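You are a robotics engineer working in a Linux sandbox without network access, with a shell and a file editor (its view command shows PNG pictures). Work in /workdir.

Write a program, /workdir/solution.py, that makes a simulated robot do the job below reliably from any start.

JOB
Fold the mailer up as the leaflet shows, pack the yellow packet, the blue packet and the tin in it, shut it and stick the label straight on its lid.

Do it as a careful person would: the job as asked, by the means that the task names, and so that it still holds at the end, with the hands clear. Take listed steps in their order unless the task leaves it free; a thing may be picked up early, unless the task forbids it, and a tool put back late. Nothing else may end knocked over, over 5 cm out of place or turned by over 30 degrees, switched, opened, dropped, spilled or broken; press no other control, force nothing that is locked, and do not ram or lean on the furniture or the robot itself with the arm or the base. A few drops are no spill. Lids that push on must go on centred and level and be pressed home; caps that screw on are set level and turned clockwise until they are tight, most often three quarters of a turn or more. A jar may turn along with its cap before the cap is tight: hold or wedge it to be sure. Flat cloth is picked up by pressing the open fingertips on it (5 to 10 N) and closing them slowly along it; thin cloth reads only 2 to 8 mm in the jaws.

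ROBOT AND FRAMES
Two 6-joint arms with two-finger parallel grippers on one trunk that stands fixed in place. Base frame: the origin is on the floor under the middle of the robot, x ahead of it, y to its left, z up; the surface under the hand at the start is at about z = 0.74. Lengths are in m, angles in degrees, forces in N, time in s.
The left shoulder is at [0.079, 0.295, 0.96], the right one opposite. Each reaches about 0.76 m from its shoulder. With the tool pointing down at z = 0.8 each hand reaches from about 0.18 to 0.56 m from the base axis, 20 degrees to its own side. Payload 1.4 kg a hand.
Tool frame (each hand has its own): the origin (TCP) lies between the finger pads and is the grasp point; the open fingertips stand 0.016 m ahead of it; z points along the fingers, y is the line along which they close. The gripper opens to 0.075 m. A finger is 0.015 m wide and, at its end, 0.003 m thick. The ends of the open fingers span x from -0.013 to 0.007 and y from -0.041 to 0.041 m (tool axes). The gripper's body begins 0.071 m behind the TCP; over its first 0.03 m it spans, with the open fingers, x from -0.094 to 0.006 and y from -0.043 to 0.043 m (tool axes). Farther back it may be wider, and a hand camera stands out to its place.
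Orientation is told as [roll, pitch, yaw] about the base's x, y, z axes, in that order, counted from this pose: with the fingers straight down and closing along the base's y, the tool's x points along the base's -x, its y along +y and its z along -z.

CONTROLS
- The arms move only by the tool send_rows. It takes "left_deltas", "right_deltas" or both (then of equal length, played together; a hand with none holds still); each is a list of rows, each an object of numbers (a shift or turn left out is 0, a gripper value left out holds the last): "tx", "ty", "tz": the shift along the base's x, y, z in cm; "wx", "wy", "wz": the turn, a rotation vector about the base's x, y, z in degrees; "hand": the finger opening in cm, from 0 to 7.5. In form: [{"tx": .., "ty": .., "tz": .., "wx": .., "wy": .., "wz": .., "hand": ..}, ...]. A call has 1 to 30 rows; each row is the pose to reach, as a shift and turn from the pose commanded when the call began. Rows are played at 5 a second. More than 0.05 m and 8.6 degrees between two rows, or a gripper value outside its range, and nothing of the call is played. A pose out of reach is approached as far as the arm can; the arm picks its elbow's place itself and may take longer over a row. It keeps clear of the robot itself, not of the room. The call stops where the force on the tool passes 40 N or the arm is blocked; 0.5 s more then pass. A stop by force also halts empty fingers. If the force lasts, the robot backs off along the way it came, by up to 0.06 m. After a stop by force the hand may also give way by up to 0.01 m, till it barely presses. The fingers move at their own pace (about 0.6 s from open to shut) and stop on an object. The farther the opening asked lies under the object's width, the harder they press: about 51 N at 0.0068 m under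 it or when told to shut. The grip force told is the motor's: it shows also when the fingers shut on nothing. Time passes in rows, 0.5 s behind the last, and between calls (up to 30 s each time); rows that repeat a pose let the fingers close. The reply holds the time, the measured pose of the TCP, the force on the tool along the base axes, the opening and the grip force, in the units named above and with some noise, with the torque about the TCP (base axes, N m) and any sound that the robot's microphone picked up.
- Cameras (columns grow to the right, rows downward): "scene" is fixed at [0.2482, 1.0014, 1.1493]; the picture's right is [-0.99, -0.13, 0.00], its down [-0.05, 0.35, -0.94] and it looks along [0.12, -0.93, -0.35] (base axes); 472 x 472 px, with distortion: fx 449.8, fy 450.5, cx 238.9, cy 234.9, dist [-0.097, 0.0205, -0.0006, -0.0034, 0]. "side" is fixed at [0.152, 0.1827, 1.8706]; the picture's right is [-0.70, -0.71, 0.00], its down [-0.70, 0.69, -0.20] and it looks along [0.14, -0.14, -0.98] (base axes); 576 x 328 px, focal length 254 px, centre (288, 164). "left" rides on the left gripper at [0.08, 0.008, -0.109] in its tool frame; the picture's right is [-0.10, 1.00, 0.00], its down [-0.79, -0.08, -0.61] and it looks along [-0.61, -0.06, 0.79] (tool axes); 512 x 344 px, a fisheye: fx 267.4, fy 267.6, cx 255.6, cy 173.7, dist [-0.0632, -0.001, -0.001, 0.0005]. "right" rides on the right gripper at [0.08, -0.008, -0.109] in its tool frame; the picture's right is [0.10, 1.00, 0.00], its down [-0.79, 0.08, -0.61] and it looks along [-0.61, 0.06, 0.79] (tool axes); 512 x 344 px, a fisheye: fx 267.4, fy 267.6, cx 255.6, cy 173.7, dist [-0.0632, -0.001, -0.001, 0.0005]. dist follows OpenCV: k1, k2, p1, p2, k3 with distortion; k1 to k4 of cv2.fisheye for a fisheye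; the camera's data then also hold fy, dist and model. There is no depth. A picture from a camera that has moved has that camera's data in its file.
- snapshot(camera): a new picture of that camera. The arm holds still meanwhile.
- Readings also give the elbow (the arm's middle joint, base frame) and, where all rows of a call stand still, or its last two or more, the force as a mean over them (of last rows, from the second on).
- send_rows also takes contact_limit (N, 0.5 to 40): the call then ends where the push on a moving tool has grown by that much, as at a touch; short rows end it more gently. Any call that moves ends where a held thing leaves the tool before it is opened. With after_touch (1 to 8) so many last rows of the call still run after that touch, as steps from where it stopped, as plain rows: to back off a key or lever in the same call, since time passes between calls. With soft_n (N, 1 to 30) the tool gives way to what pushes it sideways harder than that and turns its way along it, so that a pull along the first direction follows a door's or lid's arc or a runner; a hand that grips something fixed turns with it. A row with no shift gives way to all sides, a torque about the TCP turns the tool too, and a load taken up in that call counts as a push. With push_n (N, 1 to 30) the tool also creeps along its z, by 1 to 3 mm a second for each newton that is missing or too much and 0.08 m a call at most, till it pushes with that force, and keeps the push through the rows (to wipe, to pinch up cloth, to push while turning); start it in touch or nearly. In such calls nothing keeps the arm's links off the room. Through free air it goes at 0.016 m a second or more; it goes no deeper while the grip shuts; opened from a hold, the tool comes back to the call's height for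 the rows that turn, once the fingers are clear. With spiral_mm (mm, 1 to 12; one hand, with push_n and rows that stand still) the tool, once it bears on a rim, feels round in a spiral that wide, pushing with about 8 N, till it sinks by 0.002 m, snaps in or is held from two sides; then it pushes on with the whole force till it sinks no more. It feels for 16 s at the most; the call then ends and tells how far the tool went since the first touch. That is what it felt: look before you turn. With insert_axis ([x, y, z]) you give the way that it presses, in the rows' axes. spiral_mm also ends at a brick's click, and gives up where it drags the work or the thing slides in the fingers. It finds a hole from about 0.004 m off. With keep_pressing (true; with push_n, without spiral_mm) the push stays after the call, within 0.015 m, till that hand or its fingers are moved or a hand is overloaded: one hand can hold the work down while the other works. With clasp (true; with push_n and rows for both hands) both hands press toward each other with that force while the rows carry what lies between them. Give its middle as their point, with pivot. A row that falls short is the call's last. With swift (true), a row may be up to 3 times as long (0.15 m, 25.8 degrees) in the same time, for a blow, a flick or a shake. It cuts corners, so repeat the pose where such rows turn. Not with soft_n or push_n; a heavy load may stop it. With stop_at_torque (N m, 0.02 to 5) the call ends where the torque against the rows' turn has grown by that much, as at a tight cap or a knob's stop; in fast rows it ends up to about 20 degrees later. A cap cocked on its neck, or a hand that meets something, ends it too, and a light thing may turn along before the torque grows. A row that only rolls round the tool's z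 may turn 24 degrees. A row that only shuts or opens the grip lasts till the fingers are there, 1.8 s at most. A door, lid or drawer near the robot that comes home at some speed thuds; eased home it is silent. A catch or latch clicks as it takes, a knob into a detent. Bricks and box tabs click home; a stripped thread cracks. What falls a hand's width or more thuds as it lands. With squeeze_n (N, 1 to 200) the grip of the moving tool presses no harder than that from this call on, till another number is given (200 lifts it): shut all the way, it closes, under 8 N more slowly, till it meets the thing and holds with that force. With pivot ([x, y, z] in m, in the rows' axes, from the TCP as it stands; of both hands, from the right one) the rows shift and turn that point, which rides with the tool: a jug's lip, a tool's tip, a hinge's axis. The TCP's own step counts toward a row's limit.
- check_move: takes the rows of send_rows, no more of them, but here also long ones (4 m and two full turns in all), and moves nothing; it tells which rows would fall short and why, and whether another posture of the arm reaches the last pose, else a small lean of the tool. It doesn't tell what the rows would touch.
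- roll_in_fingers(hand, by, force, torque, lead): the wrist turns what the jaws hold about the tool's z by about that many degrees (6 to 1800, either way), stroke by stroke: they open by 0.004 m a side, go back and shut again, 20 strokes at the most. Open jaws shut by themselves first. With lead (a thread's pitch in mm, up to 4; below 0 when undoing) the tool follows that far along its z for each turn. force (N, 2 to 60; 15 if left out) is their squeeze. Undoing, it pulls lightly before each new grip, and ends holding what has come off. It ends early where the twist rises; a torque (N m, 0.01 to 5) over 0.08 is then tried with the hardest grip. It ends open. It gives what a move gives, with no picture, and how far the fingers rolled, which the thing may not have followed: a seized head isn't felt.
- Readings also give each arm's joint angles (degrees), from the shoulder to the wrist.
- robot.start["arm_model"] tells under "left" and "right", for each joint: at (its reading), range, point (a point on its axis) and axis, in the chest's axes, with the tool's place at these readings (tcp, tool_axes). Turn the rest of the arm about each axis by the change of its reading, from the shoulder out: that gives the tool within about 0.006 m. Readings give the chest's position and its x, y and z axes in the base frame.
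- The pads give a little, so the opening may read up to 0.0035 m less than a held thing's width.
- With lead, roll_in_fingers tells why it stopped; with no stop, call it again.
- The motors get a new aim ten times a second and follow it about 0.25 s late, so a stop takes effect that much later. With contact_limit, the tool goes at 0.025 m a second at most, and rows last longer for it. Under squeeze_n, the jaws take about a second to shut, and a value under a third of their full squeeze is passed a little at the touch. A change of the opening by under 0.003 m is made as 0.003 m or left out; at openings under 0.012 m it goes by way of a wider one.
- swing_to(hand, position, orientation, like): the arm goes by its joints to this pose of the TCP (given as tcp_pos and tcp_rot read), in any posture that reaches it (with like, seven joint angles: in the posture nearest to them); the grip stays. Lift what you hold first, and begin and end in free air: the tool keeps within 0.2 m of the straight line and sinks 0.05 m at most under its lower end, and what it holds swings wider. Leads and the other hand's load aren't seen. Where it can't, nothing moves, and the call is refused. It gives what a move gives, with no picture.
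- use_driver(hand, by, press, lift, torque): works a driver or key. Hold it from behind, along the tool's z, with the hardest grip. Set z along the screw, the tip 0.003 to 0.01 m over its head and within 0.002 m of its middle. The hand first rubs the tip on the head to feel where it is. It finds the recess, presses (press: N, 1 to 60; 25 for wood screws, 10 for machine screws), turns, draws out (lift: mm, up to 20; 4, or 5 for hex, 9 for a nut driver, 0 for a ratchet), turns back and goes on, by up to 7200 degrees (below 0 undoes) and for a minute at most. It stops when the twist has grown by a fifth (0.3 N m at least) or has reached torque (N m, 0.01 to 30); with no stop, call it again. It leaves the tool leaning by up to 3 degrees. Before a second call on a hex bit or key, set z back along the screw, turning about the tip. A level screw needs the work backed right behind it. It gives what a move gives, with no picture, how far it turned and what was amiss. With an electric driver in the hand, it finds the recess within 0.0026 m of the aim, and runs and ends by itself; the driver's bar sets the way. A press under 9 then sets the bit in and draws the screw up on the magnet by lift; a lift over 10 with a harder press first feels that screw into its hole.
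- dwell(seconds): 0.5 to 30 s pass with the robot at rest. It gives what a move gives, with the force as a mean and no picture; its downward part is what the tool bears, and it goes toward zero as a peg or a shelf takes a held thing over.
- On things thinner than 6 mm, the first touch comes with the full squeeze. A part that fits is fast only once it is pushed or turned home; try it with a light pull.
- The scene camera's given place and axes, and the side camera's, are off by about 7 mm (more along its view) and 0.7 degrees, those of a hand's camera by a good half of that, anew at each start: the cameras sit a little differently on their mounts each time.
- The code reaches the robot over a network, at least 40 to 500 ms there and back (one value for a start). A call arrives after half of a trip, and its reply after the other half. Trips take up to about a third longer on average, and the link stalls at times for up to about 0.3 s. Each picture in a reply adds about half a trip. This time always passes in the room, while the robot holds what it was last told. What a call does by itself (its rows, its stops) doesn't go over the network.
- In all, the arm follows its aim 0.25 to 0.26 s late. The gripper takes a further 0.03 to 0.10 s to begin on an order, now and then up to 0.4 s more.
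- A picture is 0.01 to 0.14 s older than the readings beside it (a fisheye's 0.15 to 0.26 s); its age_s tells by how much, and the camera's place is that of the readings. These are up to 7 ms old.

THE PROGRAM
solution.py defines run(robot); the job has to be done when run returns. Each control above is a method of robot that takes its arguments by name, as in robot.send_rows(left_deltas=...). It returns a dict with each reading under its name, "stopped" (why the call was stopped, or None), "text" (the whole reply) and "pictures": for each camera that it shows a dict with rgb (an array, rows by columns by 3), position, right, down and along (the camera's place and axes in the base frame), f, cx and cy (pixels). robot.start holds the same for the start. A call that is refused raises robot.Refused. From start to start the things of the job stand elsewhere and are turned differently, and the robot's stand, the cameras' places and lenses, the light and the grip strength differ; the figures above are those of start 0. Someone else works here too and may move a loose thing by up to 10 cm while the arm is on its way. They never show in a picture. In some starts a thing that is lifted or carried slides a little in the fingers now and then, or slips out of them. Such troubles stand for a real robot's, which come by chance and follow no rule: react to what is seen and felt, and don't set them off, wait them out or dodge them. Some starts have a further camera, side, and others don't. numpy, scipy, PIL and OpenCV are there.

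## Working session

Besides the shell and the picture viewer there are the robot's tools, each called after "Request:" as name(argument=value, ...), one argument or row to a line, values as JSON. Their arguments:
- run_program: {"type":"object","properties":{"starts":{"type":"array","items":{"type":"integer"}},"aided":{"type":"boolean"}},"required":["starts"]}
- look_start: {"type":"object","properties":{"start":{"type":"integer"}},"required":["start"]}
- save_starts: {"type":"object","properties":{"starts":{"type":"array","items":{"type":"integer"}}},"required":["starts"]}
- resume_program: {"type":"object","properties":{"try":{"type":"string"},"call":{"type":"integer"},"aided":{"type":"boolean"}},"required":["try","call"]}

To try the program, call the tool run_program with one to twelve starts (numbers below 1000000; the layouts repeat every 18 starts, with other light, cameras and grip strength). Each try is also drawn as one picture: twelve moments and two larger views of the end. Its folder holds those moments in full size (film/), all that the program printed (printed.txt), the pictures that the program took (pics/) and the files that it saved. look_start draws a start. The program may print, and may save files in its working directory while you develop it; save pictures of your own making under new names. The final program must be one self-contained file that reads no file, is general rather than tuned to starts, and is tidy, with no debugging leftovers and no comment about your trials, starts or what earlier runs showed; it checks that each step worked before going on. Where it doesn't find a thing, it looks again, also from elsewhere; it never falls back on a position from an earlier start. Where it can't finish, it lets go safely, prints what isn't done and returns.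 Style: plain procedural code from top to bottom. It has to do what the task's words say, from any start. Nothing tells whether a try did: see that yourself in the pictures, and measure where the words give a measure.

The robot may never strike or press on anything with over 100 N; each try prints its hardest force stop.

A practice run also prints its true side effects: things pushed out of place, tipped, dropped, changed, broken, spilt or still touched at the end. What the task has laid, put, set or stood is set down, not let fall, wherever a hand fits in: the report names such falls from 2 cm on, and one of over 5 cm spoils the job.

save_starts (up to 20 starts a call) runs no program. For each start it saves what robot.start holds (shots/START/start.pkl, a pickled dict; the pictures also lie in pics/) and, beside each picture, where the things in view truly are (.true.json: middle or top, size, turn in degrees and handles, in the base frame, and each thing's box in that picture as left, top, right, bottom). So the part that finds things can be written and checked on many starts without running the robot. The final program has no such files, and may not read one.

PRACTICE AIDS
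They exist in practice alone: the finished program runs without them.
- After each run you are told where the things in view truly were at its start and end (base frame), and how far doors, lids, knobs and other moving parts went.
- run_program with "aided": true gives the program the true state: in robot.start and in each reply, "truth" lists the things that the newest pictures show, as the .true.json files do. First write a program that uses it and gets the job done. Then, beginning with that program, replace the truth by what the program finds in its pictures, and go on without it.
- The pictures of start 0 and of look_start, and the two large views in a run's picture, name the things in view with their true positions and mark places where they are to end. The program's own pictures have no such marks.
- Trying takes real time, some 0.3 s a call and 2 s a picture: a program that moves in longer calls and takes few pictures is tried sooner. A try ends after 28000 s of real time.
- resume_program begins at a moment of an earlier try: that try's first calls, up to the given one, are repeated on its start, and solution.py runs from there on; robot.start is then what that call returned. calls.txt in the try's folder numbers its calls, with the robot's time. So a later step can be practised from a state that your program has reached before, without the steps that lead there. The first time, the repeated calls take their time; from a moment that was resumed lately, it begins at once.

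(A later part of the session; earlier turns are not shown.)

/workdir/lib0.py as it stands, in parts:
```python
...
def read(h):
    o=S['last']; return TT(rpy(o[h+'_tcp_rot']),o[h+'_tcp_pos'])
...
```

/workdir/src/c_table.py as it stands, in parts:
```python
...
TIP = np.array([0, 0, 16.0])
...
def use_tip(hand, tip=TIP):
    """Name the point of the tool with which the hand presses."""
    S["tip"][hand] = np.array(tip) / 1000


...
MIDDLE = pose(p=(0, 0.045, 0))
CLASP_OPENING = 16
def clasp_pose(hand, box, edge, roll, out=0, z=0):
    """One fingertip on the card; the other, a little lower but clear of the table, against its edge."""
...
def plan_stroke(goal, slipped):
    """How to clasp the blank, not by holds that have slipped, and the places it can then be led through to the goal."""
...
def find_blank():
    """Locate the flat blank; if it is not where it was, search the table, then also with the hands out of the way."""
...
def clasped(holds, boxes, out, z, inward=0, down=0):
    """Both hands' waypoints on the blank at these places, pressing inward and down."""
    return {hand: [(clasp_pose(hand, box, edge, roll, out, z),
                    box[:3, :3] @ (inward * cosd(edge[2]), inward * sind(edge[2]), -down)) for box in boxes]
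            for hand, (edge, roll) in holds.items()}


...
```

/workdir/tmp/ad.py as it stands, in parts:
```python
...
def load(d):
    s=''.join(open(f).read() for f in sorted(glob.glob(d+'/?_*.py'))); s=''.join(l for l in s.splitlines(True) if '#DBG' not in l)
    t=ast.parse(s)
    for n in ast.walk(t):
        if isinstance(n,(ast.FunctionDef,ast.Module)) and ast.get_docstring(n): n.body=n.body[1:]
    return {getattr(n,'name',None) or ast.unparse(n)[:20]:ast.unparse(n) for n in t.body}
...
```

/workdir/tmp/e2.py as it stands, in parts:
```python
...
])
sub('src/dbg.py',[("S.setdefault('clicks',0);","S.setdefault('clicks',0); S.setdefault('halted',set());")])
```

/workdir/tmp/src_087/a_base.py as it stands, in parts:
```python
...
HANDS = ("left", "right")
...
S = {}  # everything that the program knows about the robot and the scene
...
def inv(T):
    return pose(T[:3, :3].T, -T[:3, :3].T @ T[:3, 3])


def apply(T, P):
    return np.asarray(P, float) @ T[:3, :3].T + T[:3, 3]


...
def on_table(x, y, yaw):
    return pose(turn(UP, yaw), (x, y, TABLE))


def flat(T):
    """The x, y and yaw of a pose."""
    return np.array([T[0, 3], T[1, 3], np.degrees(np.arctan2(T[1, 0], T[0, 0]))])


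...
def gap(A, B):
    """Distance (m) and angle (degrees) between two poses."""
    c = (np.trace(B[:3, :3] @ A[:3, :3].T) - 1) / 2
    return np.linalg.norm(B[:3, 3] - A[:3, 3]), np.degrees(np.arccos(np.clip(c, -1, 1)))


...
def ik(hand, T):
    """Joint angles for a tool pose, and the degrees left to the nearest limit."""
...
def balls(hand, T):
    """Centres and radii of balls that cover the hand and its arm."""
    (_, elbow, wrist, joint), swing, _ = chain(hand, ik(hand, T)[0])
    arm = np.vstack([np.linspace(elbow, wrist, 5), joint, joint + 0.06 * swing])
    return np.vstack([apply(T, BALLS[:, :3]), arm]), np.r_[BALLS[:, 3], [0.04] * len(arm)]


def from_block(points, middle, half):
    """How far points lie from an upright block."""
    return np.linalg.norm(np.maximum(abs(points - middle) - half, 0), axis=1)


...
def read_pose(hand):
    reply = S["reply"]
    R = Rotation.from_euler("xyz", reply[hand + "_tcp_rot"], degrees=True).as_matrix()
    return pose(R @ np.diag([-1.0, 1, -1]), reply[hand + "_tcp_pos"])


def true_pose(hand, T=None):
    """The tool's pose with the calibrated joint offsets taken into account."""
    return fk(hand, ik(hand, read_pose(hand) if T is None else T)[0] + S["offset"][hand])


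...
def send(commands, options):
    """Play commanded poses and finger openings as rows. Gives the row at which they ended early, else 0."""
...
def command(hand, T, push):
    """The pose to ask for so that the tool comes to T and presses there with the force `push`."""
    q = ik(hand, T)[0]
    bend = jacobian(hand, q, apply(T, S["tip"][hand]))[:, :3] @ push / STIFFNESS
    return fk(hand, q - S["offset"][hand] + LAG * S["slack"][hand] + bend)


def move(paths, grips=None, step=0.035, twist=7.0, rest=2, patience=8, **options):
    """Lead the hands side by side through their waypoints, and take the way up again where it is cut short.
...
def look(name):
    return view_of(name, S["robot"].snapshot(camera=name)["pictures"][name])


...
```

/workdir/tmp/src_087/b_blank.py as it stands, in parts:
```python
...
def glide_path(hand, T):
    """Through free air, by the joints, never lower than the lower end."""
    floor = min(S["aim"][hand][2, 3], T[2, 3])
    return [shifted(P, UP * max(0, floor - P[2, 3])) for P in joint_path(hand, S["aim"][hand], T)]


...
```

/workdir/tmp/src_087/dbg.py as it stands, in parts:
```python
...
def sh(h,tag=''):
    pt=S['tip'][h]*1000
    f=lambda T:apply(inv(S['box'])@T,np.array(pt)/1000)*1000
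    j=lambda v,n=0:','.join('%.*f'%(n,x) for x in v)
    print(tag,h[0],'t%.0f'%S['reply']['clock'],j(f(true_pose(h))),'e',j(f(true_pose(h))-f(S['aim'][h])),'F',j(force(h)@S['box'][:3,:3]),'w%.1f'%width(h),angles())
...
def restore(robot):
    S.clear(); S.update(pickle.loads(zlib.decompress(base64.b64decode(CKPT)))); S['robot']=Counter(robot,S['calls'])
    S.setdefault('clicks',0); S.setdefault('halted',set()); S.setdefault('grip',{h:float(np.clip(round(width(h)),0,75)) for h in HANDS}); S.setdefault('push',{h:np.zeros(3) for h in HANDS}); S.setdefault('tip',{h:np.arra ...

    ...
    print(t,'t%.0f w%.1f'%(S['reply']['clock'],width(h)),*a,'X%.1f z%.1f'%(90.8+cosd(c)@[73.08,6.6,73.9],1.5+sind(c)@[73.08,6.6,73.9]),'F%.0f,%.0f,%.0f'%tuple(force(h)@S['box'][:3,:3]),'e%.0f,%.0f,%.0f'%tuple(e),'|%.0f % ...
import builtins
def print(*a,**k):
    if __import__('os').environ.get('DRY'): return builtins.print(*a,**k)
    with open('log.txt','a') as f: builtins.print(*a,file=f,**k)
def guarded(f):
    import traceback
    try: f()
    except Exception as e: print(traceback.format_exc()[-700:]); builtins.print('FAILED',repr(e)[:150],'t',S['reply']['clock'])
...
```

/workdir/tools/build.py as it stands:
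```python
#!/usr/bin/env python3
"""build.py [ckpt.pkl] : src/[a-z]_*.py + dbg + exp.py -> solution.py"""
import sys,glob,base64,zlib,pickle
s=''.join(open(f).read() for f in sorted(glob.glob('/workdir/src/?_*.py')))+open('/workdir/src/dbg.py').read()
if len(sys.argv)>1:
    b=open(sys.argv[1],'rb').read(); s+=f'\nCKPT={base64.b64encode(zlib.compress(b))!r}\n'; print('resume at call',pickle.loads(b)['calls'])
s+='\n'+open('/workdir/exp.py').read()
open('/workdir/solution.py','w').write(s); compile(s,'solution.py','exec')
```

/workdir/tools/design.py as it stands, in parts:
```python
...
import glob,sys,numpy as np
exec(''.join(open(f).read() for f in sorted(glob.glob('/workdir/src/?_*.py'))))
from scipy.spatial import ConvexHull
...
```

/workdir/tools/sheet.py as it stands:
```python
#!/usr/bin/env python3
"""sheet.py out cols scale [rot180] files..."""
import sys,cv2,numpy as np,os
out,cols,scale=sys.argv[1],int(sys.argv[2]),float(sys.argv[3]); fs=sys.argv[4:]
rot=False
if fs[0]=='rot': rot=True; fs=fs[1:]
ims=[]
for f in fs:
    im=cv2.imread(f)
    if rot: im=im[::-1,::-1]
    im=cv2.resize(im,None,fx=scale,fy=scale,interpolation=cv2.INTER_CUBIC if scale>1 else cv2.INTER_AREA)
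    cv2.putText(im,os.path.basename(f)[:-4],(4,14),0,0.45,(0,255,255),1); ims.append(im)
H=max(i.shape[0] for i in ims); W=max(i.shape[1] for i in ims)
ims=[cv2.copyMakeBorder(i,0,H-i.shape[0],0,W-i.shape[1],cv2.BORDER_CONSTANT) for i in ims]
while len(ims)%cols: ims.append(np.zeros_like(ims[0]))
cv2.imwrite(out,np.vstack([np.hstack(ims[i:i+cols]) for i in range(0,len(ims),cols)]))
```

```bash
cd /workdir; for s in 238 208 250; do echo == $s; grep -E "^(TRIAL|hover|hooked|closing|behind|pushed|#DBG stop|!!)" runs/088_start$s/log.txt | cut -c1-100 | sed 's/ far [-0-9,]*//; s/ t[0-9]* / /; s/  */ /g'; done
```

```text
== 238
hover w75.1 near -0,-51.1,45.5 lab [ 0. 0. -0.] -76.0 0 [-1. 1.]
TRIAL 1 0
hooked w75.1 near 0,-27.0,12.2 lab [-0. 7. 14.] -76.0 0 [ 0. 27.]
closing w19.1 near -0,-26.8,11.9 lab [-0. 8. 14.] -76.0 0 [ 0. 27.]
hover w75.1 near 1,-50.1,44.8 lab [ 0. 0. -0.] -76.0 0 [-1. 1.]
TRIAL 1 3
hooked w75.1 near -1,-24.3,11.2 lab [-0. 8. 14.] -76.0 0 [ 0. 28.]
closing w21.1 near -3,-25.2,11.5 lab [-0. 8. 14.] -76.0 0 [ 0. 28.]
hover w75.1 near 0,-50.0,46.7 lab [ 0. 0. -0.] -76.0 0 [-1. 1.]
TRIAL 1 -3
hooked w75.1 near -1,-30.3,11.5 lab [-0. 6. 12.] -76.0 0 [ 0. 25.]
closing w21.1 near -0,-31.1,12.1 lab [-0. 6. 13.] -76.0 0 [ 0. 25.]
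hover w75.1 near 1,-50.2,45.8 lab [ 0. 0. -0.] -76.0 0 [-1. 1.]
TRIAL 1 5
hooked w75.1 near -1,-20.1,12.7 lab [-0. 10. 15.] -76.0 0 [ 0. 29.]
closing w20.0 near -3,-22.5,11.8 lab [ 0. 9. 15.] -76.0 0 [ 0. 29.]
hover w74.9 near 1,-50.8,45.4 lab [ 0. 0. -0.] -76.0 0 [-1. 1.]
TRIAL 0 0
hooked w74.9 near -1,-33.9,5.4 lab [-0. 4. 10.] -76.0 0 [ 0. 21.]
closing w21.1 near -1,-27.3,8.5 lab [-0. 6. 17.] -76.0 26 [ 0. 35.]
hover w75.1 near 0,-50.4,46.1 lab [ 0. 0. -0.] -76.0 0 [0. 1.]
TRIAL 0 3
hooked w75.1 near -2,-29.2,5.0 lab [-0. 4. 15.] -76.0 21 [ 0. 31.]
closing w21.1 near -3,-23.3,8.6 lab [-0. 7. 19.] -76.0 30 [ 0. 38.]
hover w75.1 near 1,-49.5,45.4 lab [ 0. 0. -0.] -76.0 0 [-1. 1.]
TRIAL 0 5
hooked w75.1 near 1,-26.9,5.7 lab [ 0. 5. 17.] -76.0 23 [ 0. 33.]
closing w21.1 near -1,-22.6,8.6 lab [-0. 7. 20.] -76.0 31 [ 0. 39.]
hover w75.1 near 1,-50.1,44.8 lab [ 0. 0. -0.] -76.0 0 [-1. 1.]
TRIAL 1 0
hooked w75.1 near -0,-26.5,12.5 lab [-0. 6. 18.] -76.0 27 [ 0. 36.]
closing w21.1 near -1,-28.3,11.4 lab [-0. 6. 17.] -76.0 26 [ 0. 35.]
hover w75.1 near 0,-50.4,45.9 lab [ 0. 0. -0.] -76.0 0 [-1. 1.]
== 208
hover w75.0 near 1,-51.1,45.7 lab [ 0. 0. -0.] -102.0 0 [-1. 1.]
TRIAL 1 0
hooked w75.0 near -2,-27.9,9.7 lab [ 1. 6. 13.] -102.0 0 [ 0. 26.]
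closing w19.1 near -2,-24.6,11.7 lab [ 1. 6. 18.] -102.0 26 [ 0. 37.]
hover w75.0 near -1,-50.9,45.3 lab [ 0. 0. -0.] -102.0 0 [-1. 1.]
TRIAL 1 3
hooked w75.0 near -2,-21.8,10.5 lab [ 1. 7. 19.] -102.0 29 [ 0. 39.]
closing w21.0 near -2,-23.0,11.9 lab [ 1. 7. 19.] -102.0 30 [ 0. 39.]
hover w75.0 near 0,-51.1,45.5 lab [ 0. 0. -0.] -102.0 0 [-1. 1.]
TRIAL 1 -3
hooked w75.0 near -3,-28.2,10.5 lab [-0. 5. 16.] -102.0 22 [ 0. 33.]
closing w19.1 near -2,-27.9,12.3 lab [-0. 5. 17.] -102.0 25 [ 0. 34.]
hover w75.0 near 2,-52.1,44.9 lab [ 0. 9. -0.] -101.0 0 [0. 1.]
behind w0.0 near -4,63.3,-1.1 lab [ 0. 9. -0.] -101.0 0 [0. 1.]
pushed w0.0 near -6,60.4,-1.1 lab [ 0. 9. -0.] -101.0 0 [0. 1.]
pushed w0.0 near -5,56.6,-0.7 lab [ 0. 9. -0.] -101.0 0 [0. 1.]
pushed w0.0 near -5,50.0,-0.5 lab [ 0. 9. -0.] -101.0 0 [0. 1.]
hover w75.0 near 1,-51.2,45.6 lab [ 0. 9. -0.] -101.0 0 [0. 1.]
TRIAL 1 5
hooked w75.0 near -2,-17.8,9.9 lab [-0. 16. 13.] -101.0 0 [ 0. 26.]
closing w19.2 near -3,-10.0,11.8 lab [-2. 28. 14.] -101.0 17 [ 0. 28.]
hover w74.8 near 0,-50.3,44.9 lab [ 1. -21. 30.] -102.0 42 [ 0. 61.]
== 250
hover w75.1 near -0,-52.2,45.1 lab [-0. -0. -0.] -127.0 0 [-1. 1.]
TRIAL 1 0
hooked w75.1 near -2,-26.7,10.3 lab [ 0. 6. 13.] -127.0 0 [ 0. 26.]
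closing w19.0 near -2,-26.5,10.2 lab [ 0. 6. 18.] -127.0 26 [ 0. 35.]
hover w75.1 near -0,-51.2,43.7 lab [-0. -0. -0.] -127.0 0 [-1. 1.]
TRIAL 1 3
hooked w75.1 near -0,-22.3,9.0 lab [ 1. 9. 14.] -127.0 63 [ 0. 28.]
closing w29.2 near -2,-23.9,11.0 lab [-0. 5. 15.] -128.0 76 [ 0. 30.]
hover w75.1 near -2,-50.0,45.1 lab [ 6. 23. -0.] -134.0 0 [0. 1.]
behind w0.0 near 8,76.3,-0.5 lab [ 6. 23. -0.] -134.0 0 [0. 1.]
pushed w0.0 near 5,71.7,-0.1 lab [ 6. 23. -0.] -134.0 0 [0. 1.]
pushed w0.0 near 4,68.7,0.4 lab [ 6. 23. -0.] -134.0 0 [0. 1.]
pushed w0.0 near 2,55.3,0.2 lab [ 6. 23. -0.] -134.0 0 [0. 1.]
hover w74.5 near 0,-50.9,44.8 lab [ 6. 23. -0.] -134.0 0 [0. 1.]
TRIAL 1 -3
hooked w74.5 near -1,-6.3,10.7 lab [ 6. 23. -0.] -134.0 0 [0. 1.]
closing w21.8 near -0,-7.0,10.9 lab [ 6. 23. -0.] -134.0 0 [0. 1.]
hover w75.1 near -0,-52.4,45.0 lab [ 6. 23. -0.] -134.0 0 [0. 1.]
behind w0.0 near 8,76.2,-0.7 lab [ 6. 23. -0.] -134.0 0 [0. 1.]
pushed w0.0 near 6,72.0,-0.1 lab [ 6. 23. -0.] -134.0 0 [0. 1.]
pushed w0.0 near 4,64.2,0.3 lab [ 6. 23. -0.] -134.0 0 [0. 1.]
pushed w0.0 near 4,52.8,-0.1 lab [ 6. 23. -0.] -134.0 0 [0. 1.]
hover w75.1 near -0,-50.9,45.1 lab [ 6. 23. -0.] -134.0 0 [0. 1.]
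TRIAL 1 5
hooked w75.1 near 0,-1.7,8.5 lab [ 6. 23. -0.] -134.0 0 [0. 1.]
closing w19.0 near 0,2.8,11.6 lab [ 6. 23. -0.] -134.0 0 [0. 1.]
hover w75.1 near 0,-52.3,45.3 lab [ 6. 23. -0.] -134.0 0 [0. 1.]
behind w0.0 near 8,76.7,-0.7 lab [ 6. 23. -0.] -134.0 0 [0. 1.]
pushed w0.0 near 6,70.4,-0.3 lab [ 6. 23. -0.] -134.0 0 [0. 1.]
pushed w0.0 near 4,63.5,0.2 lab [ 6. 23. -0.] -134.0 0 [0. 1.]
pushed w0.0 near 3,52.0,0.2 lab [ 6. 23. -0.] -134.0 0 [0. 1.]
hover w74.8 near 0,-51.7,44.0 lab [ 6. 23. -0.] -134.0 0 [0. 1.]
TRIAL 0 0
hooked w74.8 near 2,-14.3,2.4 lab [ 6. 23. -0.] -134.0 0 [0. 1.]
closing w20.1 near 1,-2.4,8.1 lab [ 6. 23. -0.] -134.0 0 [0. 1.]
hover w74.5 near -0,-51.8,44.3 lab [ 6. 23. -0.] -134.0 0 [0. 1.]
behind w0.0 near 7,76.0,-0.7 lab [ 6. 23. -0.] -134.0 0 [0. 1.]
pushed w0.0 near 5,72.0,-0.2 lab [ 6. 23. -0.] -134.0 0 [0. 1.]
pushed w0.0 near 3,65.4,0.3 lab [ 6. 23. -0.] -134.0 0 [0. 1.]
pushed w0.0 near 3,53.4,0.1 lab [ 6. 23. -0.] -134.0 0 [0. 1.]
hover w74.8 near 1,-51.0,44.0 lab [ 6. 23. -0.] -134.0 0 [0. 1.]
TRIAL 0 3
hooked w74.8 near 3,-14.0,1.7 lab [ 6. 23. -0.] -134.0 0 [0. 1.]
closing w20.1 near -0,0.3,7.8 lab [ 6. 23. -0.] -134.0 0 [0. 1.]
hover w74.8 near -1,-51.9,45.1 lab [ 6. 23. -0.] -134.0 0 [0. 1.]
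behind w0.0 near 7,76.4,-0.7 lab [ 6. 23. -0.] -134.0 0 [0. 1.]
pushed w0.0 near 5,72.2,-0.2 lab [ 6. 23. -0.] -134.0 0 [0. 1.]
pushed w0.0 near 3,64.9,0.2 lab [ 6. 23. -0.] -134.0 0 [0. 1.]
pushed w0.0 near 3,53.1,0.1 lab [ 6. 23. -0.] -134.0 0 [0. 1.]
hover w75.1 near -1,-51.0,44.2 lab [ 6. 23. -0.] -134.0 0 [0. 1.]
TRIAL 0 5
hooked w75.1 near 2,-10.6,4.8 lab [ 6. 23. -0.] -134.0 0 [0. 1.]
closing w21.1 near 1,1.2,8.3 lab [ 6. 23. -0.] -134.0 0 [0. 1.]
hover w75.1 near 0,-51.8,44.9 lab [ 6. 23. -0.] -134.0 0 [0. 1.]
behind w0.0 near 7,76.6,-0.5 lab [ 6. 23. -0.] -134.0 0 [0. 1.]
pushed w0.0 near 5,70.6,-0.3 lab [ 6. 23. -0.] -134.0 0 [0. 1.]
pushed w0.0 near 4,63.4,0.1 lab [ 6. 23. -0.] -134.0 0 [0. 1.]
pushed w0.0 near 4,51.9,0.1 lab [ 6. 23. -0.] -134.0 0 [0. 1.]
hover w75.1 near -1,-51.1,44.8 lab [ 6. 23. -0.] -134.0 0 [0. 1.]
TRIAL 1 0
hooked w75.1 near -1,-3.9,11.0 lab [ 6. 23. -0.] -134.0 0 [0. 1.]
closing w20.1 near -0,-4.0,11.5 lab [ 6. 23. -0.] -134.0 0 [0. 1.]
hover w74.5 near 0,-51.5,45.5 lab [ 6. 23. -0.] -134.0 0 [0. 1.]
```

```bash
cd /workdir; grep -v "^see" runs/088_start243/log.txt | awk '/CK turn_blank/{p=1} /CK front/{p=0} p' | cut -c1-150; grep -n "DBG stop\|settle\|^CK" runs/088_start243/log.txt | head -12 | cut -c1-200; grep -v "^see" runs/088_start243/log.txt | grep -B14 "CK turn_blank" | cut -c1-150
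```

```text
CK turn_blank 190
LIMIT left -2 [ 1. 70. 26. 88. 81. 97.]
LOC 17 t334 share 0.94 doubt 1.1 moved -1,-3,0 err -1.1,-2.9,0.0 t0 
against r t338 -26,-106,3 e 2,20,1 F -0,-2,2 w39.7  |448 106 742 5 t0
LIMIT right -3 [34. 79. 25. 77. 72. 18.]
LIMIT right -3 [34. 79. 25. 77. 72. 18.]
swung r t343 -23,-74,18 e 5,32,4 F 2,1,-1 w39.7  |448 106 742 5 t0
LOC 18 t346 share 0.94 doubt 1.1 moved 0,-0,0 err -1.0,-3.2,0.1 t0 
against r t351 -25,-103,3 e 3,23,1 F -3,-3,2 w39.7  |448 106 742 5 t0
LIMIT right -0 [35. 78. 28. 75. 77. 23.]
LIMIT right -0 [35. 78. 28. 75. 77. 23.]
swung r t356 -22,-65,20 e 6,39,6 F 2,1,-1 w39.7  |448 106 742 5 t0
LIMIT right -2 [30. 78. 26. 82. 69.  8.]
LOC 19 t359 share 0.68 doubt 1.5 moved -4,1,0 err -4.8,-2.3,0.5 t0 
LIMIT right -2 [30. 78. 26. 82. 69.  8.]
LIMIT right -1 [31. 81. 27. 78. 69.  9.]
against r t365 -15,-94,4 e 13,32,1 F 2,1,1 w39.5  |448 106 742 5 t0
LIMIT right -19 [34. 86. 14. 85. 68. 12.]
LIMIT right -19 [34. 86. 14. 85. 68. 12.]
swung r t370 -17,-60,35 e 11,34,20 F -1,-2,5 w39.7  |448 106 742 5 t0
LOC 20 t373 share 0.93 doubt 1.1 moved 4,-1,-1 err -1.0,-3.2,0.0 t0 
against r t378 -25,-110,3 e 3,16,1 F -3,-3,2 w39.7  |448 106 742 5 t0
LIMIT right -14 [36. 85. 14. 84. 78. 20.]
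!! right hand out of reach, approached as far as the arm can: row 3 (row 3: the arm can't take that pose from this posture; short by 0.005 m and 0.0 d
#DBG stop ['right'] row 3 (row 3: the arm can't take that pose from this posture; short by 0.005 m and 0.0 degrees)
LIMIT right -14 [36. 85. 14. 84. 78. 20.]
LIMIT right -14 [36. 85. 14. 84. 78. 20.]
swung r t384 -36,-91,9 e -8,18,-5 F 2,1,-1 w39.7  |448 106 742 4 t0
LOC 21 t387 share 0.92 doubt 0.9 moved -0,0,-0 err -1.1,-2.8,1.0 t0 
against r t392 -37,-125,0 e -9,1,1 F -1,-4,5 w39.8  |448 106 742 4 t0
swung r t396 -37,-125,4 e -9,0,-8 F 1,-3,2 w39.8  |448 106 743 4 t1
held r t407 -35,-106,4 e -7,-1,-6 F 0,-0,-2 w39.8 fw=12 |449 108 742 5 t1
up r t410 -35,-72,25 e -7,-18,-29 F -2,-8,-1 w40.2 fw=46 |450 110 741 5 t0
#DBG unchanged? 0.7771587743732591 0.7777777777777778
LOC 22 t414 share 0.78 doubt 1.2 moved 4,1,-0 err 0.4,-5.1,-0.1 t0 front 24(1)/21
over r t424 -13,-45,0 e -3,-36,-27 F -2,-11,10 w0.0 fw=65 |452 117 743 7 t1
done r t427 -11,-37,0 e -1,-28,-27 F -1,-5,6 w0.0 fw=34 |445 164 742 7 t0
#DBG unchanged? 0.7022727272727273 0.7655172413793103
LOC 23 t427 share 0.77 doubt 1.3 moved 1,54,3 err 0.9,-7.4,1.2 t0 front 36(0)/34
!! stopped in row 2 (right hand): the force on the tool passed its limit at 40 N (the readings are from after the stop); the commanded pose is now the
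#DBG stop [] stopped in row 2 (right hand): the force on the tool passed its limit at 40 N (the readings are from after the stop); the commanded pose 
#DBG again the front wall could not be folded over ()
over r t443 -11,-12,7 e -1,-3,-20 F 1,-0,3 w0.0 fw=4 |435 231 741 9 t0
done r t446 -11,-12,6 e -1,-3,-21 F 0,0,3 w0.0 fw=4 |435 231 743 9 t2
#DBG unchanged? 0.2662337662337662 0.25
LOC 24 t446 share 0.27 doubt 2.6 moved -4,-3,1 err -4.1,-76.8,0.5 t2 front 133(2)/4
1:CK calibrate 40
6:CK set_out 51
19:CK clear_goods 78
23:#DBG stop [] stopped in row 3 (right hand): the force on the tool passed its limit at 50 N (the readings are from after the stop); the commanded pose is now the measured one
107:#DBG stop ['left'] row 5 (row 5: joint 4 at its end (1 is at the shoulder); short by 0.01 m and 0.0 degrees)
110:#DBG stop ['left'] row 2 (row 2: joint 4 at its end (1 is at the shoulder); short by 0.011 m and 0.0 degrees)
112:CK turn_blank 190
136:#DBG stop ['right'] row 3 (row 3: the arm can't take that pose from this posture; short by 0.005 m and 0.0 degrees)
152:#DBG stop [] stopped in row 2 (right hand): the force on the tool passed its limit at 40 N (the readings are from after the stop); the commanded pose is now the measured one
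158:CK front 276
169:#DBG stop ['left'] row 7 (row 7: joint 4 at its end (1 is at the shoulder); short by 0.009 m and 0.0 degrees)
172:#DBG stop ['left'] row 1 (row 1: joint 4 at its end (1 is at the shoulder); short by 0.02 m and 1.0 degrees)
LOC 15 t309 share 0.93 doubt 0.9 moved -2,2,0 err -0.5,3.3,-0.0 t0 
landed l t312 136,86,5 e -2,1,1 F -2,-0,3 w15.7  |449 95 741 16 t0
landed r t312 -134,95,5 e 4,10,1 F -1,-1,8 w15.7  |449 95 741 16 t0
clasped l t314 128,86,5 e -1,1,1 F 4,-0,2 w15.7  |450 96 742 16 t0
clasped r t314 -127,94,5 e 3,9,1 F -5,-1,7 w15.5  |450 96 742 16 t0
led l t316 129,93,4 e -0,8,1 F -4,4,4 w15.8  |448 105 742 6 t0
led r t316 -126,92,7 e 4,6,2 F -2,-2,5 w15.8  |448 105 742 6 t0
LIMIT left -17 [ 1. 75. 14. 95. 81. 97.]
!! left hand out of reach, approached as far as the arm can: row 5 (row 5: joint 4 at its end (1 is at the shoulder); short by 0.01 m and 0.0 degrees)
#DBG stop ['left'] row 5 (row 5: joint 4 at its end (1 is at the shoulder); short by 0.01 m and 0.0 degrees)
LIMIT left -17 [ 1. 75. 14. 95. 81. 97.]
!! left hand out of reach, approached as far as the arm can: row 2 (row 2: joint 4 at its end (1 is at the shoulder); short by 0.011 m and 0.0 degrees
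#DBG stop ['left'] row 2 (row 2: joint 4 at its end (1 is at the shoulder); short by 0.011 m and 0.0 degrees)
LOC 16 t319 share 0.95 doubt 0.9 moved 7,4,1 err -0.0,3.5,-0.6 t0 
CK turn_blank 190
```

```bash
cd /workdir; sed -n 19,40p runs/088_start243/log.txt | cut -c1-420; grep -n "settle" src/*.py; sed -n '/^def locate/,/^def find_good/p' src/c_see.py; sed -n '/^def parked/,/^def overlook/p' src/b_blank.py
```

```text
CK clear_goods 78
#DBG stroke [  0.435   0.137 150.444] [  0.471   0.192 135.9  ] {'left': ((-42, -126, 90), -1), 'right': ((-42, 297.5, 270), -1)}
LOC 1 t170 share 0.85 doubt 1.4 moved 2,1,0 err 2.2,1.2,0.0 t0 
!! stopped in row 3 (right hand): the force on the tool passed its limit at 50 N (the readings are from after the stop); the commanded pose is now the measured one
#DBG stop [] stopped in row 3 (right hand): the force on the tool passed its limit at 50 N (the readings are from after the stop); the commanded pose is now the measured one
landed l t175 -37,-124,6 e 4,2,2 F 0,-1,5 w15.7  |433 127 742 149 t0
landed r t175 -38,290,1 e 5,-8,-1 F 2,2,12 w15.7  |433 127 742 149 t0
clasped l t176 -38,-118,7 e 3,-0,2 F -1,-4,3 w15.7  |433 127 742 149 t0
clasped r t176 -36,288,1 e 7,-2,-1 F 2,7,11 w16.0  |433 127 742 149 t0
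led l t179 -37,-96,6 e 4,22,2 F 3,4,5 w15.5  |453 162 742 150 t0
led r t179 -44,306,1 e -1,17,-1 F 1,6,11 w16.2  |453 162 742 150 t0
LOC 2 t183 share 0.90 doubt 1.3 moved -6,22,1 err -0.7,-0.6,0.1 t0 
#DBG slipped
#DBG stroke [  0.457   0.177 151.516] [ 0.465  0.123 34.303] {'left': ((137.5, 86, 180), -1), 'right': ((-137.5, 86, 0), 1)}
LOC 3 t189 share 0.90 doubt 1.0 moved 0,2,-0 err -0.2,1.3,-0.2 t0 
landed l t192 144,86,3 e 6,-1,1 F 2,-0,5 w15.5  |455 166 742 150 t0
landed r t192 -135,79,5 e 2,-8,-0 F 1,2,6 w15.7  |455 166 742 150 t0
clasped l t194 130,85,3 e 1,-2,1 F 4,-0,3 w15.7  |455 166 742 150 t0
clasped r t194 -128,76,6 e 2,-10,0 F -4,-1,3 w15.7  |455 166 742 150 t0
led l t196 115,80,7 e -15,-7,5 F 2,1,1 w15.7  |445 195 742 143 t0
led r t196 -111,72,6 e 19,-15,0 F -0,-2,3 w15.7  |445 195 742 143 t0
LOC 4 t200 share 0.95 doubt 1.0 moved 25,7,7 err 0.7,-1.0,-0.3 t0 
src/a_base.py:357:def settle(hand):
src/a_base.py:363:        print("#DBG settle", hand, apply(inv(S["sent"][hand]), command(hand, S["aim"][hand], np.zeros(3))[:3, 3]) * 1000)
src/b_blank.py:180:    settle(hand)
src/d_fold.py:413:    settle(hand)
def locate(*unsure):
    """Take the mailer's place, and the angles of the hinges named, from new pictures."""
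    views = mailer_views()
    fit = fit_mailer(views, flat(S["box"]), S["angles"], unsure)
    seen(views, unsure, *fit)  #DBG
    return keep_fit(fit, unsure)


def expect(angles):
    """Locate the mailer after a step that should have turned hinges to about these angles, but may not have."""
    views, before = mailer_views(), dict(S["angles"])
    S["angles"].update(angles)
    fit = fit_mailer(views, flat(S["box"]), S["angles"], angles)
    as_before, as_hoped = (coverage(views, state_of(fit[0][:3], hinges)) for hinges in (before, S["angles"]))
    if not is_sound(fit) or as_before > as_hoped + 0.001:
        unchanged = fit_mailer(views, flat(S["box"]), before, angles)
        print("#DBG unchanged?", fit[2], unchanged[2])
        fit = unchanged if is_sound(unchanged) else fit
    seen(views, tuple(angles), *fit)  #DBG
    keep_fit(fit, angles)


def find_mailer(*unsure):
    """Locate the mailer while no hand holds it; if it is not where it was, search around, then also from higher up."""
    for _ in range(3):
        views = mailer_views()
        fit = fit_mailer(views, flat(S["box"]), S["angles"], unsure)
        if not is_sound(fit) or fit[2] < 0.62:
            shifts = np.arange(-0.12, 0.13, 0.04)
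            places = [flat(S["box"]) + change for change in product(shifts, shifts, (-30, -15, 0, 15, 30))]
            place = max(places, key=lambda place: coverage(views, state_of(place, S["angles"])))
            fit = max(fit, fit_mailer(views, place, S["angles"], unsure), key=lambda f: f[2])
            print("#DBG wide search")
        seen(views, unsure, *fit)  #DBG
        if keep_fit(fit, unsure):
            return
        for hand in HANDS:
            higher = shifted(S["aim"][hand], UP * 0.05)
            if can_reach(hand, higher):
                go(hand, higher, rest=4)
    raise Failed("the mailer is not to be seen")


# ---------------------------------------------------------------- seeing the goods and the label

GOOD = np.array([116.0, 46, 16])
HUES = {"yellow packet": 70, "blue packet": 223, "tin": 25}
LABEL_HEIGHT = 0.075


def colour_mask(view, name, points):
    """Which of the points show the good's colour."""
    red, green, blue = view["tint"].transpose(2, 0, 1)
    hue, strength = np.degrees(np.arctan2(green - blue, red - green)), np.hypot(green - blue, red - green)
    coloured = (abs(wrap(hue - HUES[name])) < 13) & (strength > 0.24)
    return (sample(coloured.astype(np.float32), project(view, points)) > 0.5).astype(np.uint8)


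def find_good(view, name):
def parked(hand):
    """Out to the hand's own side."""
    return pose(axes((0.25, 0, -1), (-1, 0, 0)), (0.3, -0.42 * SIDE[hand], 0.98))


def calibration_poses(hand, count):
    """Varied, reachable poses in free air from which the hand's camera sees the blank."""
    rng = np.random.default_rng(1)
    middle = apply(S["box"], (0, 0.05, 0))
    out = unit((middle - shoulder(hand)) * [1, 1, 0])
    found = []
    for _ in range(1500):
        z = turn(UP, rng.uniform(-100, 100)) @ out * np.tan(np.radians(rng.uniform(0, 50))) - UP
        R = axes(z, turn(UP, rng.uniform(-105, 105)) @ -out)
        sight = R @ unit((-0.4, 0, 0.9))
        if sight[2] > -0.6:
            continue
        camera = middle + sight * rng.uniform(0.22, 0.3) / sight[2] + np.r_[rng.uniform(-0.04, 0.04, 2), 0]
        T = pose(R, camera - R @ (0.08, 0, -0.109))
        q, margin = ik(hand, T)
        x, y, height = apply(T, [(0, 0.04, 0.016), (0, -0.04, 0.016), (-0.094, 0, -0.06), (0.1, 0, -0.11)]).T
        if margin > 12 and height.min() > TABLE + 0.11 and 0.22 < x.min() and x.max() < 0.57:
            if (y * SIDE[hand]).max() < 0.2:
                found.append((q, T))
    if len(found) < count:
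        raise Failed("no place to look at the blank from")
    joints = np.array([q for q, _ in found]) * [2, 1.5, 1, 1, 1, 0.7]
    chosen = [int(np.linalg.norm(joints - joints.mean(0), axis=1).argmin())]
    while len(chosen) < count:
        chosen.append(int(np.linalg.norm(joints[:, None] - joints[chosen], axis=2).min(1).argmax()))
    order = chosen[:1]
    while len(order) < count:
        order.append(min(set(chosen) - set(order), key=lambda i: abs(joints[i] - joints[order[-1]]).max()))
    return [found[i][1] for i in order]


def glide_path(hand, T):
    """Through free air, by the joints, never lower than the lower end."""
    floor = min(S["aim"][hand][2, 3], T[2, 3])
    return [shifted(P, UP * max(0, floor - P[2, 3])) for P in joint_path(hand, S["aim"][hand], T)]


def glide(hand, T, grip=None):
    go(hand, glide_path(hand, T), grip, rest=4)
    settle(hand)


def overlook(hand, point, far):
```

```bash
cd /workdir; sed -n 78,92p runs/088_start243/calls.txt | tr '\n' ';'; ls runs/088_start243/pics | grep png | sed -n 44,60p | tr '\n' ' '; sed -n '/^def overlook/,/^def calibrate/p' src/b_blank.py | head -30; sed -n '/^def mailer_views/,/^def locate/p' src/c_see.py | tail -32
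```

```text
78 160.7 s send_rows;79 167.3 s send_rows;80 169.9 s send_rows;81 169.9 s snapshot;82 170.0 s snapshot;83 170.1 s snapshot;84 171.7 s send_rows;85 173.1 s send_rows;86 174.6 s send_rows;87 176.2 s send_rows;88 179.2 s send_rows;89 180.1 s send_rows;90 182.7 s send_rows;91 182.8 s snapshot;92 182.8 s snapshot;129_scene.png 131_left.png 132_right.png 133_scene.png 141_left.png 142_right.png 143_scene.png 145_left.png 146_right.png 147_scene.png 157_left.png 158_right.png 159_scene.png 162_left.png 163_right.png 164_scene.png 173_left.png def overlook(hand, point, far):
    """A picture of a point from as nearly above as the hand's camera gets."""
    for tilt in range(-12, 60, 4):
        R = lean(radial(hand, point)[1], tilt)
        T = pose(R, point - R @ (nominal_mount(hand)[:3, 3] + far * unit((-0.33, 0, 1))))
        if can_reach(hand, T, 12):
            glide(hand, T, OPEN)
            break
    return look(hand)


def spot_blank():
    """Look for the flat blank from either side; if it does not show, also from over the table with each hand."""
    move({h: joint_path(h, S["aim"][h], parked(h)) for h in HANDS}, {h: OPEN for h in HANDS})
    views = [look("scene"), look("left"), look("right")]
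    S["box"], share = search_blank(views)
    for hand, ahead in product(HANDS, (0.38, 0.52)):
        if share < 0.5:
            views.append(overlook(hand, np.array([ahead, 0, TABLE]), 0.32))
            glide(hand, parked(hand))
            S["box"], share = search_blank(views)
    if share < 0.3:
        raise Failed("the blank was not found")


def calibrate():
def mailer_views():
    return [weigh(look(name)) for name in ("left", "right", "scene")]


def is_sound(fit):
    return fit[2] > 0.55 and fit[1][:2].max() < 0.003


def keep_fit(fit, unsure):
    """Take over a fit if it is sound, and tell whether it is."""
    if is_sound(fit):
        S["box"] = on_table(*fit[0][:3])
        S["angles"].update({name: fit[0][3 + HINGES.index(name)] for name in unsure})
    return is_sound(fit)


def locate(*unsure):
```

```bash
cd /workdir; ls runs/088_start243/pics | grep png | awk -F_ '$1>=76 && $1<=104' | tr '\n' ' '; cat > tmp/q.py <<'E'
import sys,pickle; sys.path.insert(0,'tools')
import glob
exec(''.join(open(f).read() for f in sorted(glob.glob('src/?_*.py')))+open('src/dbg.py').read().replace('import builtins\ndef print','import builtins\ndef _print'))
S.update(pickle.load(open('runs/088_start243/ck_clear_goods.pkl','rb')))
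box=on_table(.437,.138,150.4)
for z in (50,30,8,0):
    T=clasp_pose('right',box,(-42,297.5,270),-1,8,z); c,r=balls('right',T)
    print(z,apply(T,TIP/1000),T[:3,2],np.round((from_block(apply(inv(S["feeder"]), c), (0, 0.038, -0.04), (0.06, 0.059, 0.04))-r)*1000)[:6],np.round(np.degrees(ik('right',T)[0])))
print(S['edge'],flat(S['feeder']))
E
python3 tmp/q.py; sed -n 1,30p tools/design.py | cut -c1-200
```

```text
081_left.png 084_left.png 097_left.png 102_left.png 103_right.png 104_scene.png 50 [ 0.3274 -0.1419  0.7923] [ 0.0914  0.0561 -0.9942] [ 45.  55.  92. 130.  97.  85.] [  39.   13.  134.   27.   91. -112.]
30 [ 0.3274 -0.1419  0.7723] [ 0.0914  0.0561 -0.9942] [ 43.  44.  85. 115.  77.  65.] [  39.   17.  135.   22.   91. -112.]
8 [ 0.3274 -0.1419  0.7503] [ 0.0914  0.0561 -0.9942] [ 43.  35.  79. 100.  57.  43.] [  39.   21.  136.   16.   91. -112.]
0 [ 0.3274 -0.1419  0.7423] [ 0.0914  0.0561 -0.9942] [43. 33. 78. 95. 49. 35.] [  39.   23.  137.   14.   91. -112.]
0.31287082768101104 [   0.382    -0.1932 -117.    ]
"""offline clearance model. from design import *"""
import glob,sys,numpy as np
exec(''.join(open(f).read() for f in sorted(glob.glob('/workdir/src/?_*.py'))))
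from scipy.spatial import ConvexHull
np.set_printoptions(precision=1,suppress=True,linewidth=200)
S.update(offset={h:np.zeros(6) for h in HANDS})
LEV=[(16,-7,2),(0,-26,5),(-15,-44,9),(-35,-68,17),(-55,-92,22),(-62,-92,22)]  # z, xmin, thickness (convex hull)
def _hull(V):
    V=np.array(V,float); H=ConvexHull(V); E=np.unique(np.round(H.equations,6),axis=0)
    pts=[]
    for tri in H.simplices:
        a,b,c=V[tri]; n=int(max(np.linalg.norm(b-a),np.linalg.norm(c-a),np.linalg.norm(c-b))/14)+1
        pts+=[a+(b-a)*i/n+(c-a)*j/n for i in range(n+1) for j in range(n+1-i)]
    pts=np.array(pts); _,i=np.unique(np.round(pts/9),axis=0,return_index=True)
    return V,E,np.r_[V,pts[i]]
def _box(x,y,z): return [(a,b,c) for a in x for b in y for c in z]
FING={s:[_hull([(x,s*y,z) for z,x0,t in pr for x in (x0,6) for y in (0,t)]) for pr in (LEV[0:3],LEV[2:4],LEV[3:6])] for s in (1,-1)}
BODY=[_hull(_box((-94,6),(-43,43),(-62,-90))),_hull([(-44+30*np.cos(a),30*np.sin(a),z) for a in np.arange(8)*np.pi/4 for z in (-88,-190)]),
      _hull(_box((-20,70),(-14,14),(-110,-126))),_hull(_box((66,100),(-24,24),(-100,-132)))]
def parts(w): return [(V,E,P,np.array([0,s*w/2,0])) for s in (1,-1) for V,E,P in FING[s]]+[(V,E,P,np.zeros(3)) for V,E,P in BODY]
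def sdf(T,w,P,skip=0):
    """mm distance of base points P (m) from gripper at T, opening w mm; skip=1 leaves out the last 31 mm of the fingers, 2 the last 51"""
    Q=(P-T[:3,3])@T[:3,:3]*1000; d=np.full(len(Q),999.)
    for i,(V,E,_,o) in enumerate(parts(w)):
        if i<6 and i%3<skip: continue
        d=np.minimum(d,((Q-o)@E[:,:3].T+E[:,3]).max(1))
    return d
_pc={}
def gpoints(T,w,verts=False):
    k=(round(w),verts)
```

```bash
cd /workdir; P=runs/088_start243/pics; ls $P | grep png | awk -F_ '$1>=100 && $1<=124' | tr '\n' ' '; F=$(ls $P/*.png | awk -F'[/_]' '$(NF-1)>=103 && $(NF-1)<=116' | grep -v left | head -4); python3 tools/sheet.py tmp/a.png 2 1.3 $F
```

```text
102_left.png 103_right.png 104_scene.png 113_left.png 114_right.png 115_scene.png 117_left.png 118_right.png 119_scene.png 
```

View /workdir/tmp/a.png

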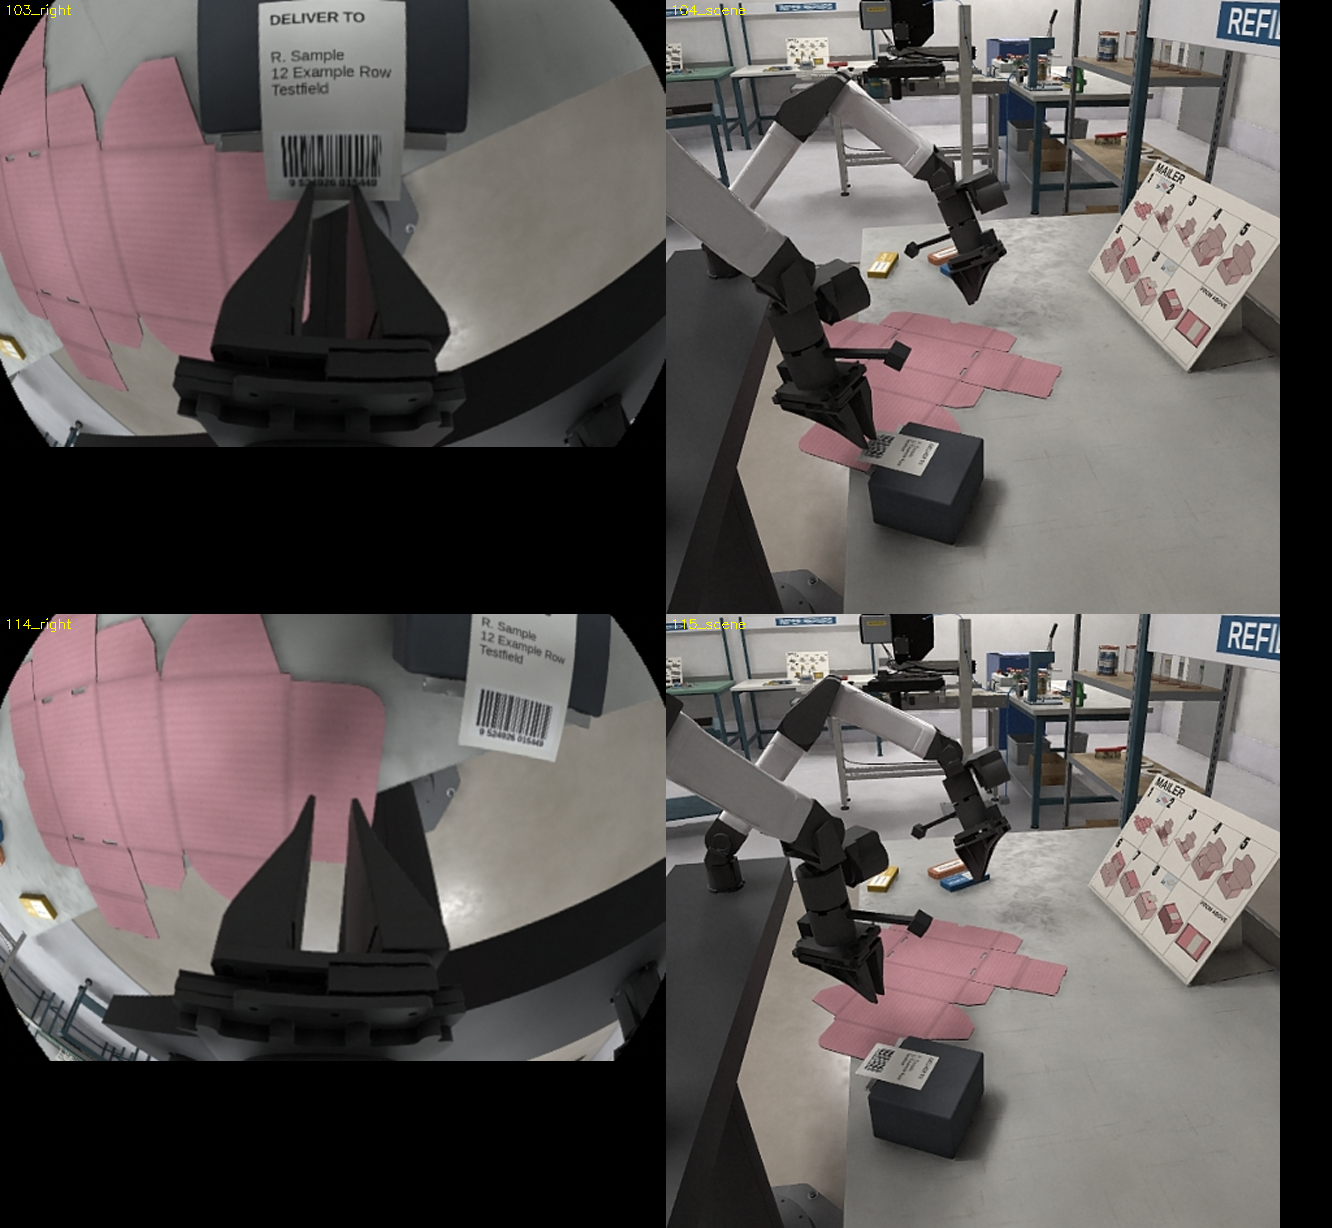

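```bash
cd /workdir; head -8 runs/088_start243/log.txt | cut -c1-220; for f in runs/08[048]_start*/log.txt; do echo -n "$(basename $(dirname $f) | sed s/_start/:/) $(grep -m1 'see label' $f | sed 's/.*err //'); "; done; echo; sed -n '/^def calibrate/,$p' src/b_blank.py; grep -c "DBG stop" runs/08[04]_start*/log.txt | tr '\n' ' ' | sed 's/runs\///g; s/\/log.txt//g'
```

```text
CK calibrate 40
see label [   0.382   -0.193 -117.   ] err 3,1,-0.4
see yellow packet [ 0.36   0.481 77.905] err 4,-1,-0.5
see blue packet [  0.576   0.345 158.703] err -1,-3,0.3
see tin [ 0.518  0.569 33.959] err 4,2,0.5
CK set_out 51
see yellow packet [ 0.358  0.487 78.366] err 10,1,-0.1
see blue packet [  0.573   0.352 158.839] err 5,-9,0.4
080:162 3,0,2.2; 080:163 4,-3,0.0; 080:164 1,-3,-0.4; 080:166 2,-0,2.5; 080:167 4,-1,-1.0; 080:169 3,-5,-0.9; 080:171 7,-0,-4.5; 080:174 1,2,0.2; 080:175 4,1,-0.1; 080:176 1,2,1.0; 080:177 7,-4,-1.0; 080:189 3,1,-0.5; 084:201 2,-1,0.7; 084:204 1,2,0.2; 084:205 4,-4,0.2; 084:206 3,-6,1.1; 084:208 4,-2,-0.4; 084:209 3,-2,-2.3; 084:214 2,1,-0.9; 084:215 3,-1,-0.1; 084:219 2,-1,0.6; 084:224 3,-5,-0.3; 084:227 3,-3,-2.3; 084:232 2,2,-0.8; 088:208 4,-2,-0.4; 088:238 2,-0,2.6; 088:243 3,1,-0.4; 088:250 2,1,-0.9; 
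def calibrate():
    """Find the blank, and learn from pictures of it how far each arm's readings are off."""
    spot_blank()
    shots, blanks = [], []
    for hand in HANDS:
        for T in calibration_poses(hand, 8):
            glide(hand, T)
            view = look(hand)
            guess = S["box"]
            fit = fit_blank(view, guess) if any(s[0] == hand for s in shots) else None
            if fit is None:
                guess = search_blank([view])[0]
                fit = fit_blank(view, guess)
            if fit is None:
                print("#DBG no fit")
                continue
            blanks += [] if blanks else [guess]
            x, misfit = solve_calibration(shots + [(hand, view["joints"], *fit, len(blanks) - 1)], blanks)
            if misfit > 7:  # the blank has been moved
                blanks.append(on_table(*flat(view["pose"] @ inv(fit[0]))))
                x, misfit = solve_calibration(shots + [(hand, view["joints"], *fit, len(blanks) - 1)], blanks)
            shots.append((hand, view["joints"], *fit, len(blanks) - 1))
            keep_calibration(x, blanks)
        glide(hand, parked(hand))
        if sum(s[0] == hand for s in shots) < 5:
            raise Failed("the blank was not seen well enough")
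080_start162:0 080_start163:0 080_start164:0 080_start166:0 080_start167:0 080_start169:0 080_start171:1 080_start174:0 080_start175:0 080_start176:0 080_start177:0 080_start189:0 084_start201:0 084_start204:1 084_start205:0 084_start206:0 084_start208:0 084_start209:0 084_start214:0 084_start215:0 084_start219:0 084_start224:1 084_start227:1 084_start232:1 
```

```bash
cd /workdir; cat > exp.py <<'E'
def rs(hand):
    r=S['reply']; T=read_pose(hand); t=r['clock']
    S['reply']=S['robot'].swing_to(hand=hand,position=list(r[hand+'_tcp_pos']),orientation=list(r[hand+'_tcp_rot']),like=list(r[hand+'_joint angles']))
    print('swing',hand,'dt %.1f'%(S['reply']['clock']-t),(read_pose(hand)[:3,3]-T[:3,3])*1000,S['reply']['stopped'])
    S['sent'][hand]=T
def err(tag):
    for h in HANDS: sh(h,tag); print('   rot %.2f'%gap(S['aim'][h],true_pose(h))[1])
def body():
    goal=on_table(*S["work"], 5) @ inv(MIDDLE)
    holds, way = plan_stroke(goal, [])
    for hand in HANDS: use_tip(hand)
    above = clasped(holds, way[:1], 8, 50)
    move({hand: glide_path(hand, above[hand][0][0]) for hand in HANDS}, dict.fromkeys(HANDS, CLASP_OPENING), rest=4)
    find_blank(); err('above')
    for z in (30,20,14,8,4,0):
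        move(clasped(holds, [S["box"]], 8, z), step=0.003, rest=4); sh('right','z%d'%z)
    look('right'); look('scene')
    move(clasped(holds, [S["box"]], 8, 50), rest=4)
    move(clasped(holds, [S["box"]], 8, 8), step=0.02, rest=0); err('fast')
    move(clasped(holds, [S["box"]], 8, 50), rest=4); err('up')
    for h in HANDS: rs(h)
    move(clasped(holds, [S["box"]], 8, 40), rest=4); err('synced')
    print(send({h:[(command(h,clasp_pose(h,S['box'],*holds[h],8,z),np.zeros(3)),16) for z in (10,-10,-10,-10)] for h in HANDS},{}))
    err('hit')
    for h in HANDS: rs(h)
    move(clasped(holds, [S["box"]], 8, 50), rest=4); err('up')
def run(robot): restore(robot); guarded(body)
E
python3 tools/build.py runs/088_start243/ck_clear_goods.pkl
```

```text
resume at call 78
```

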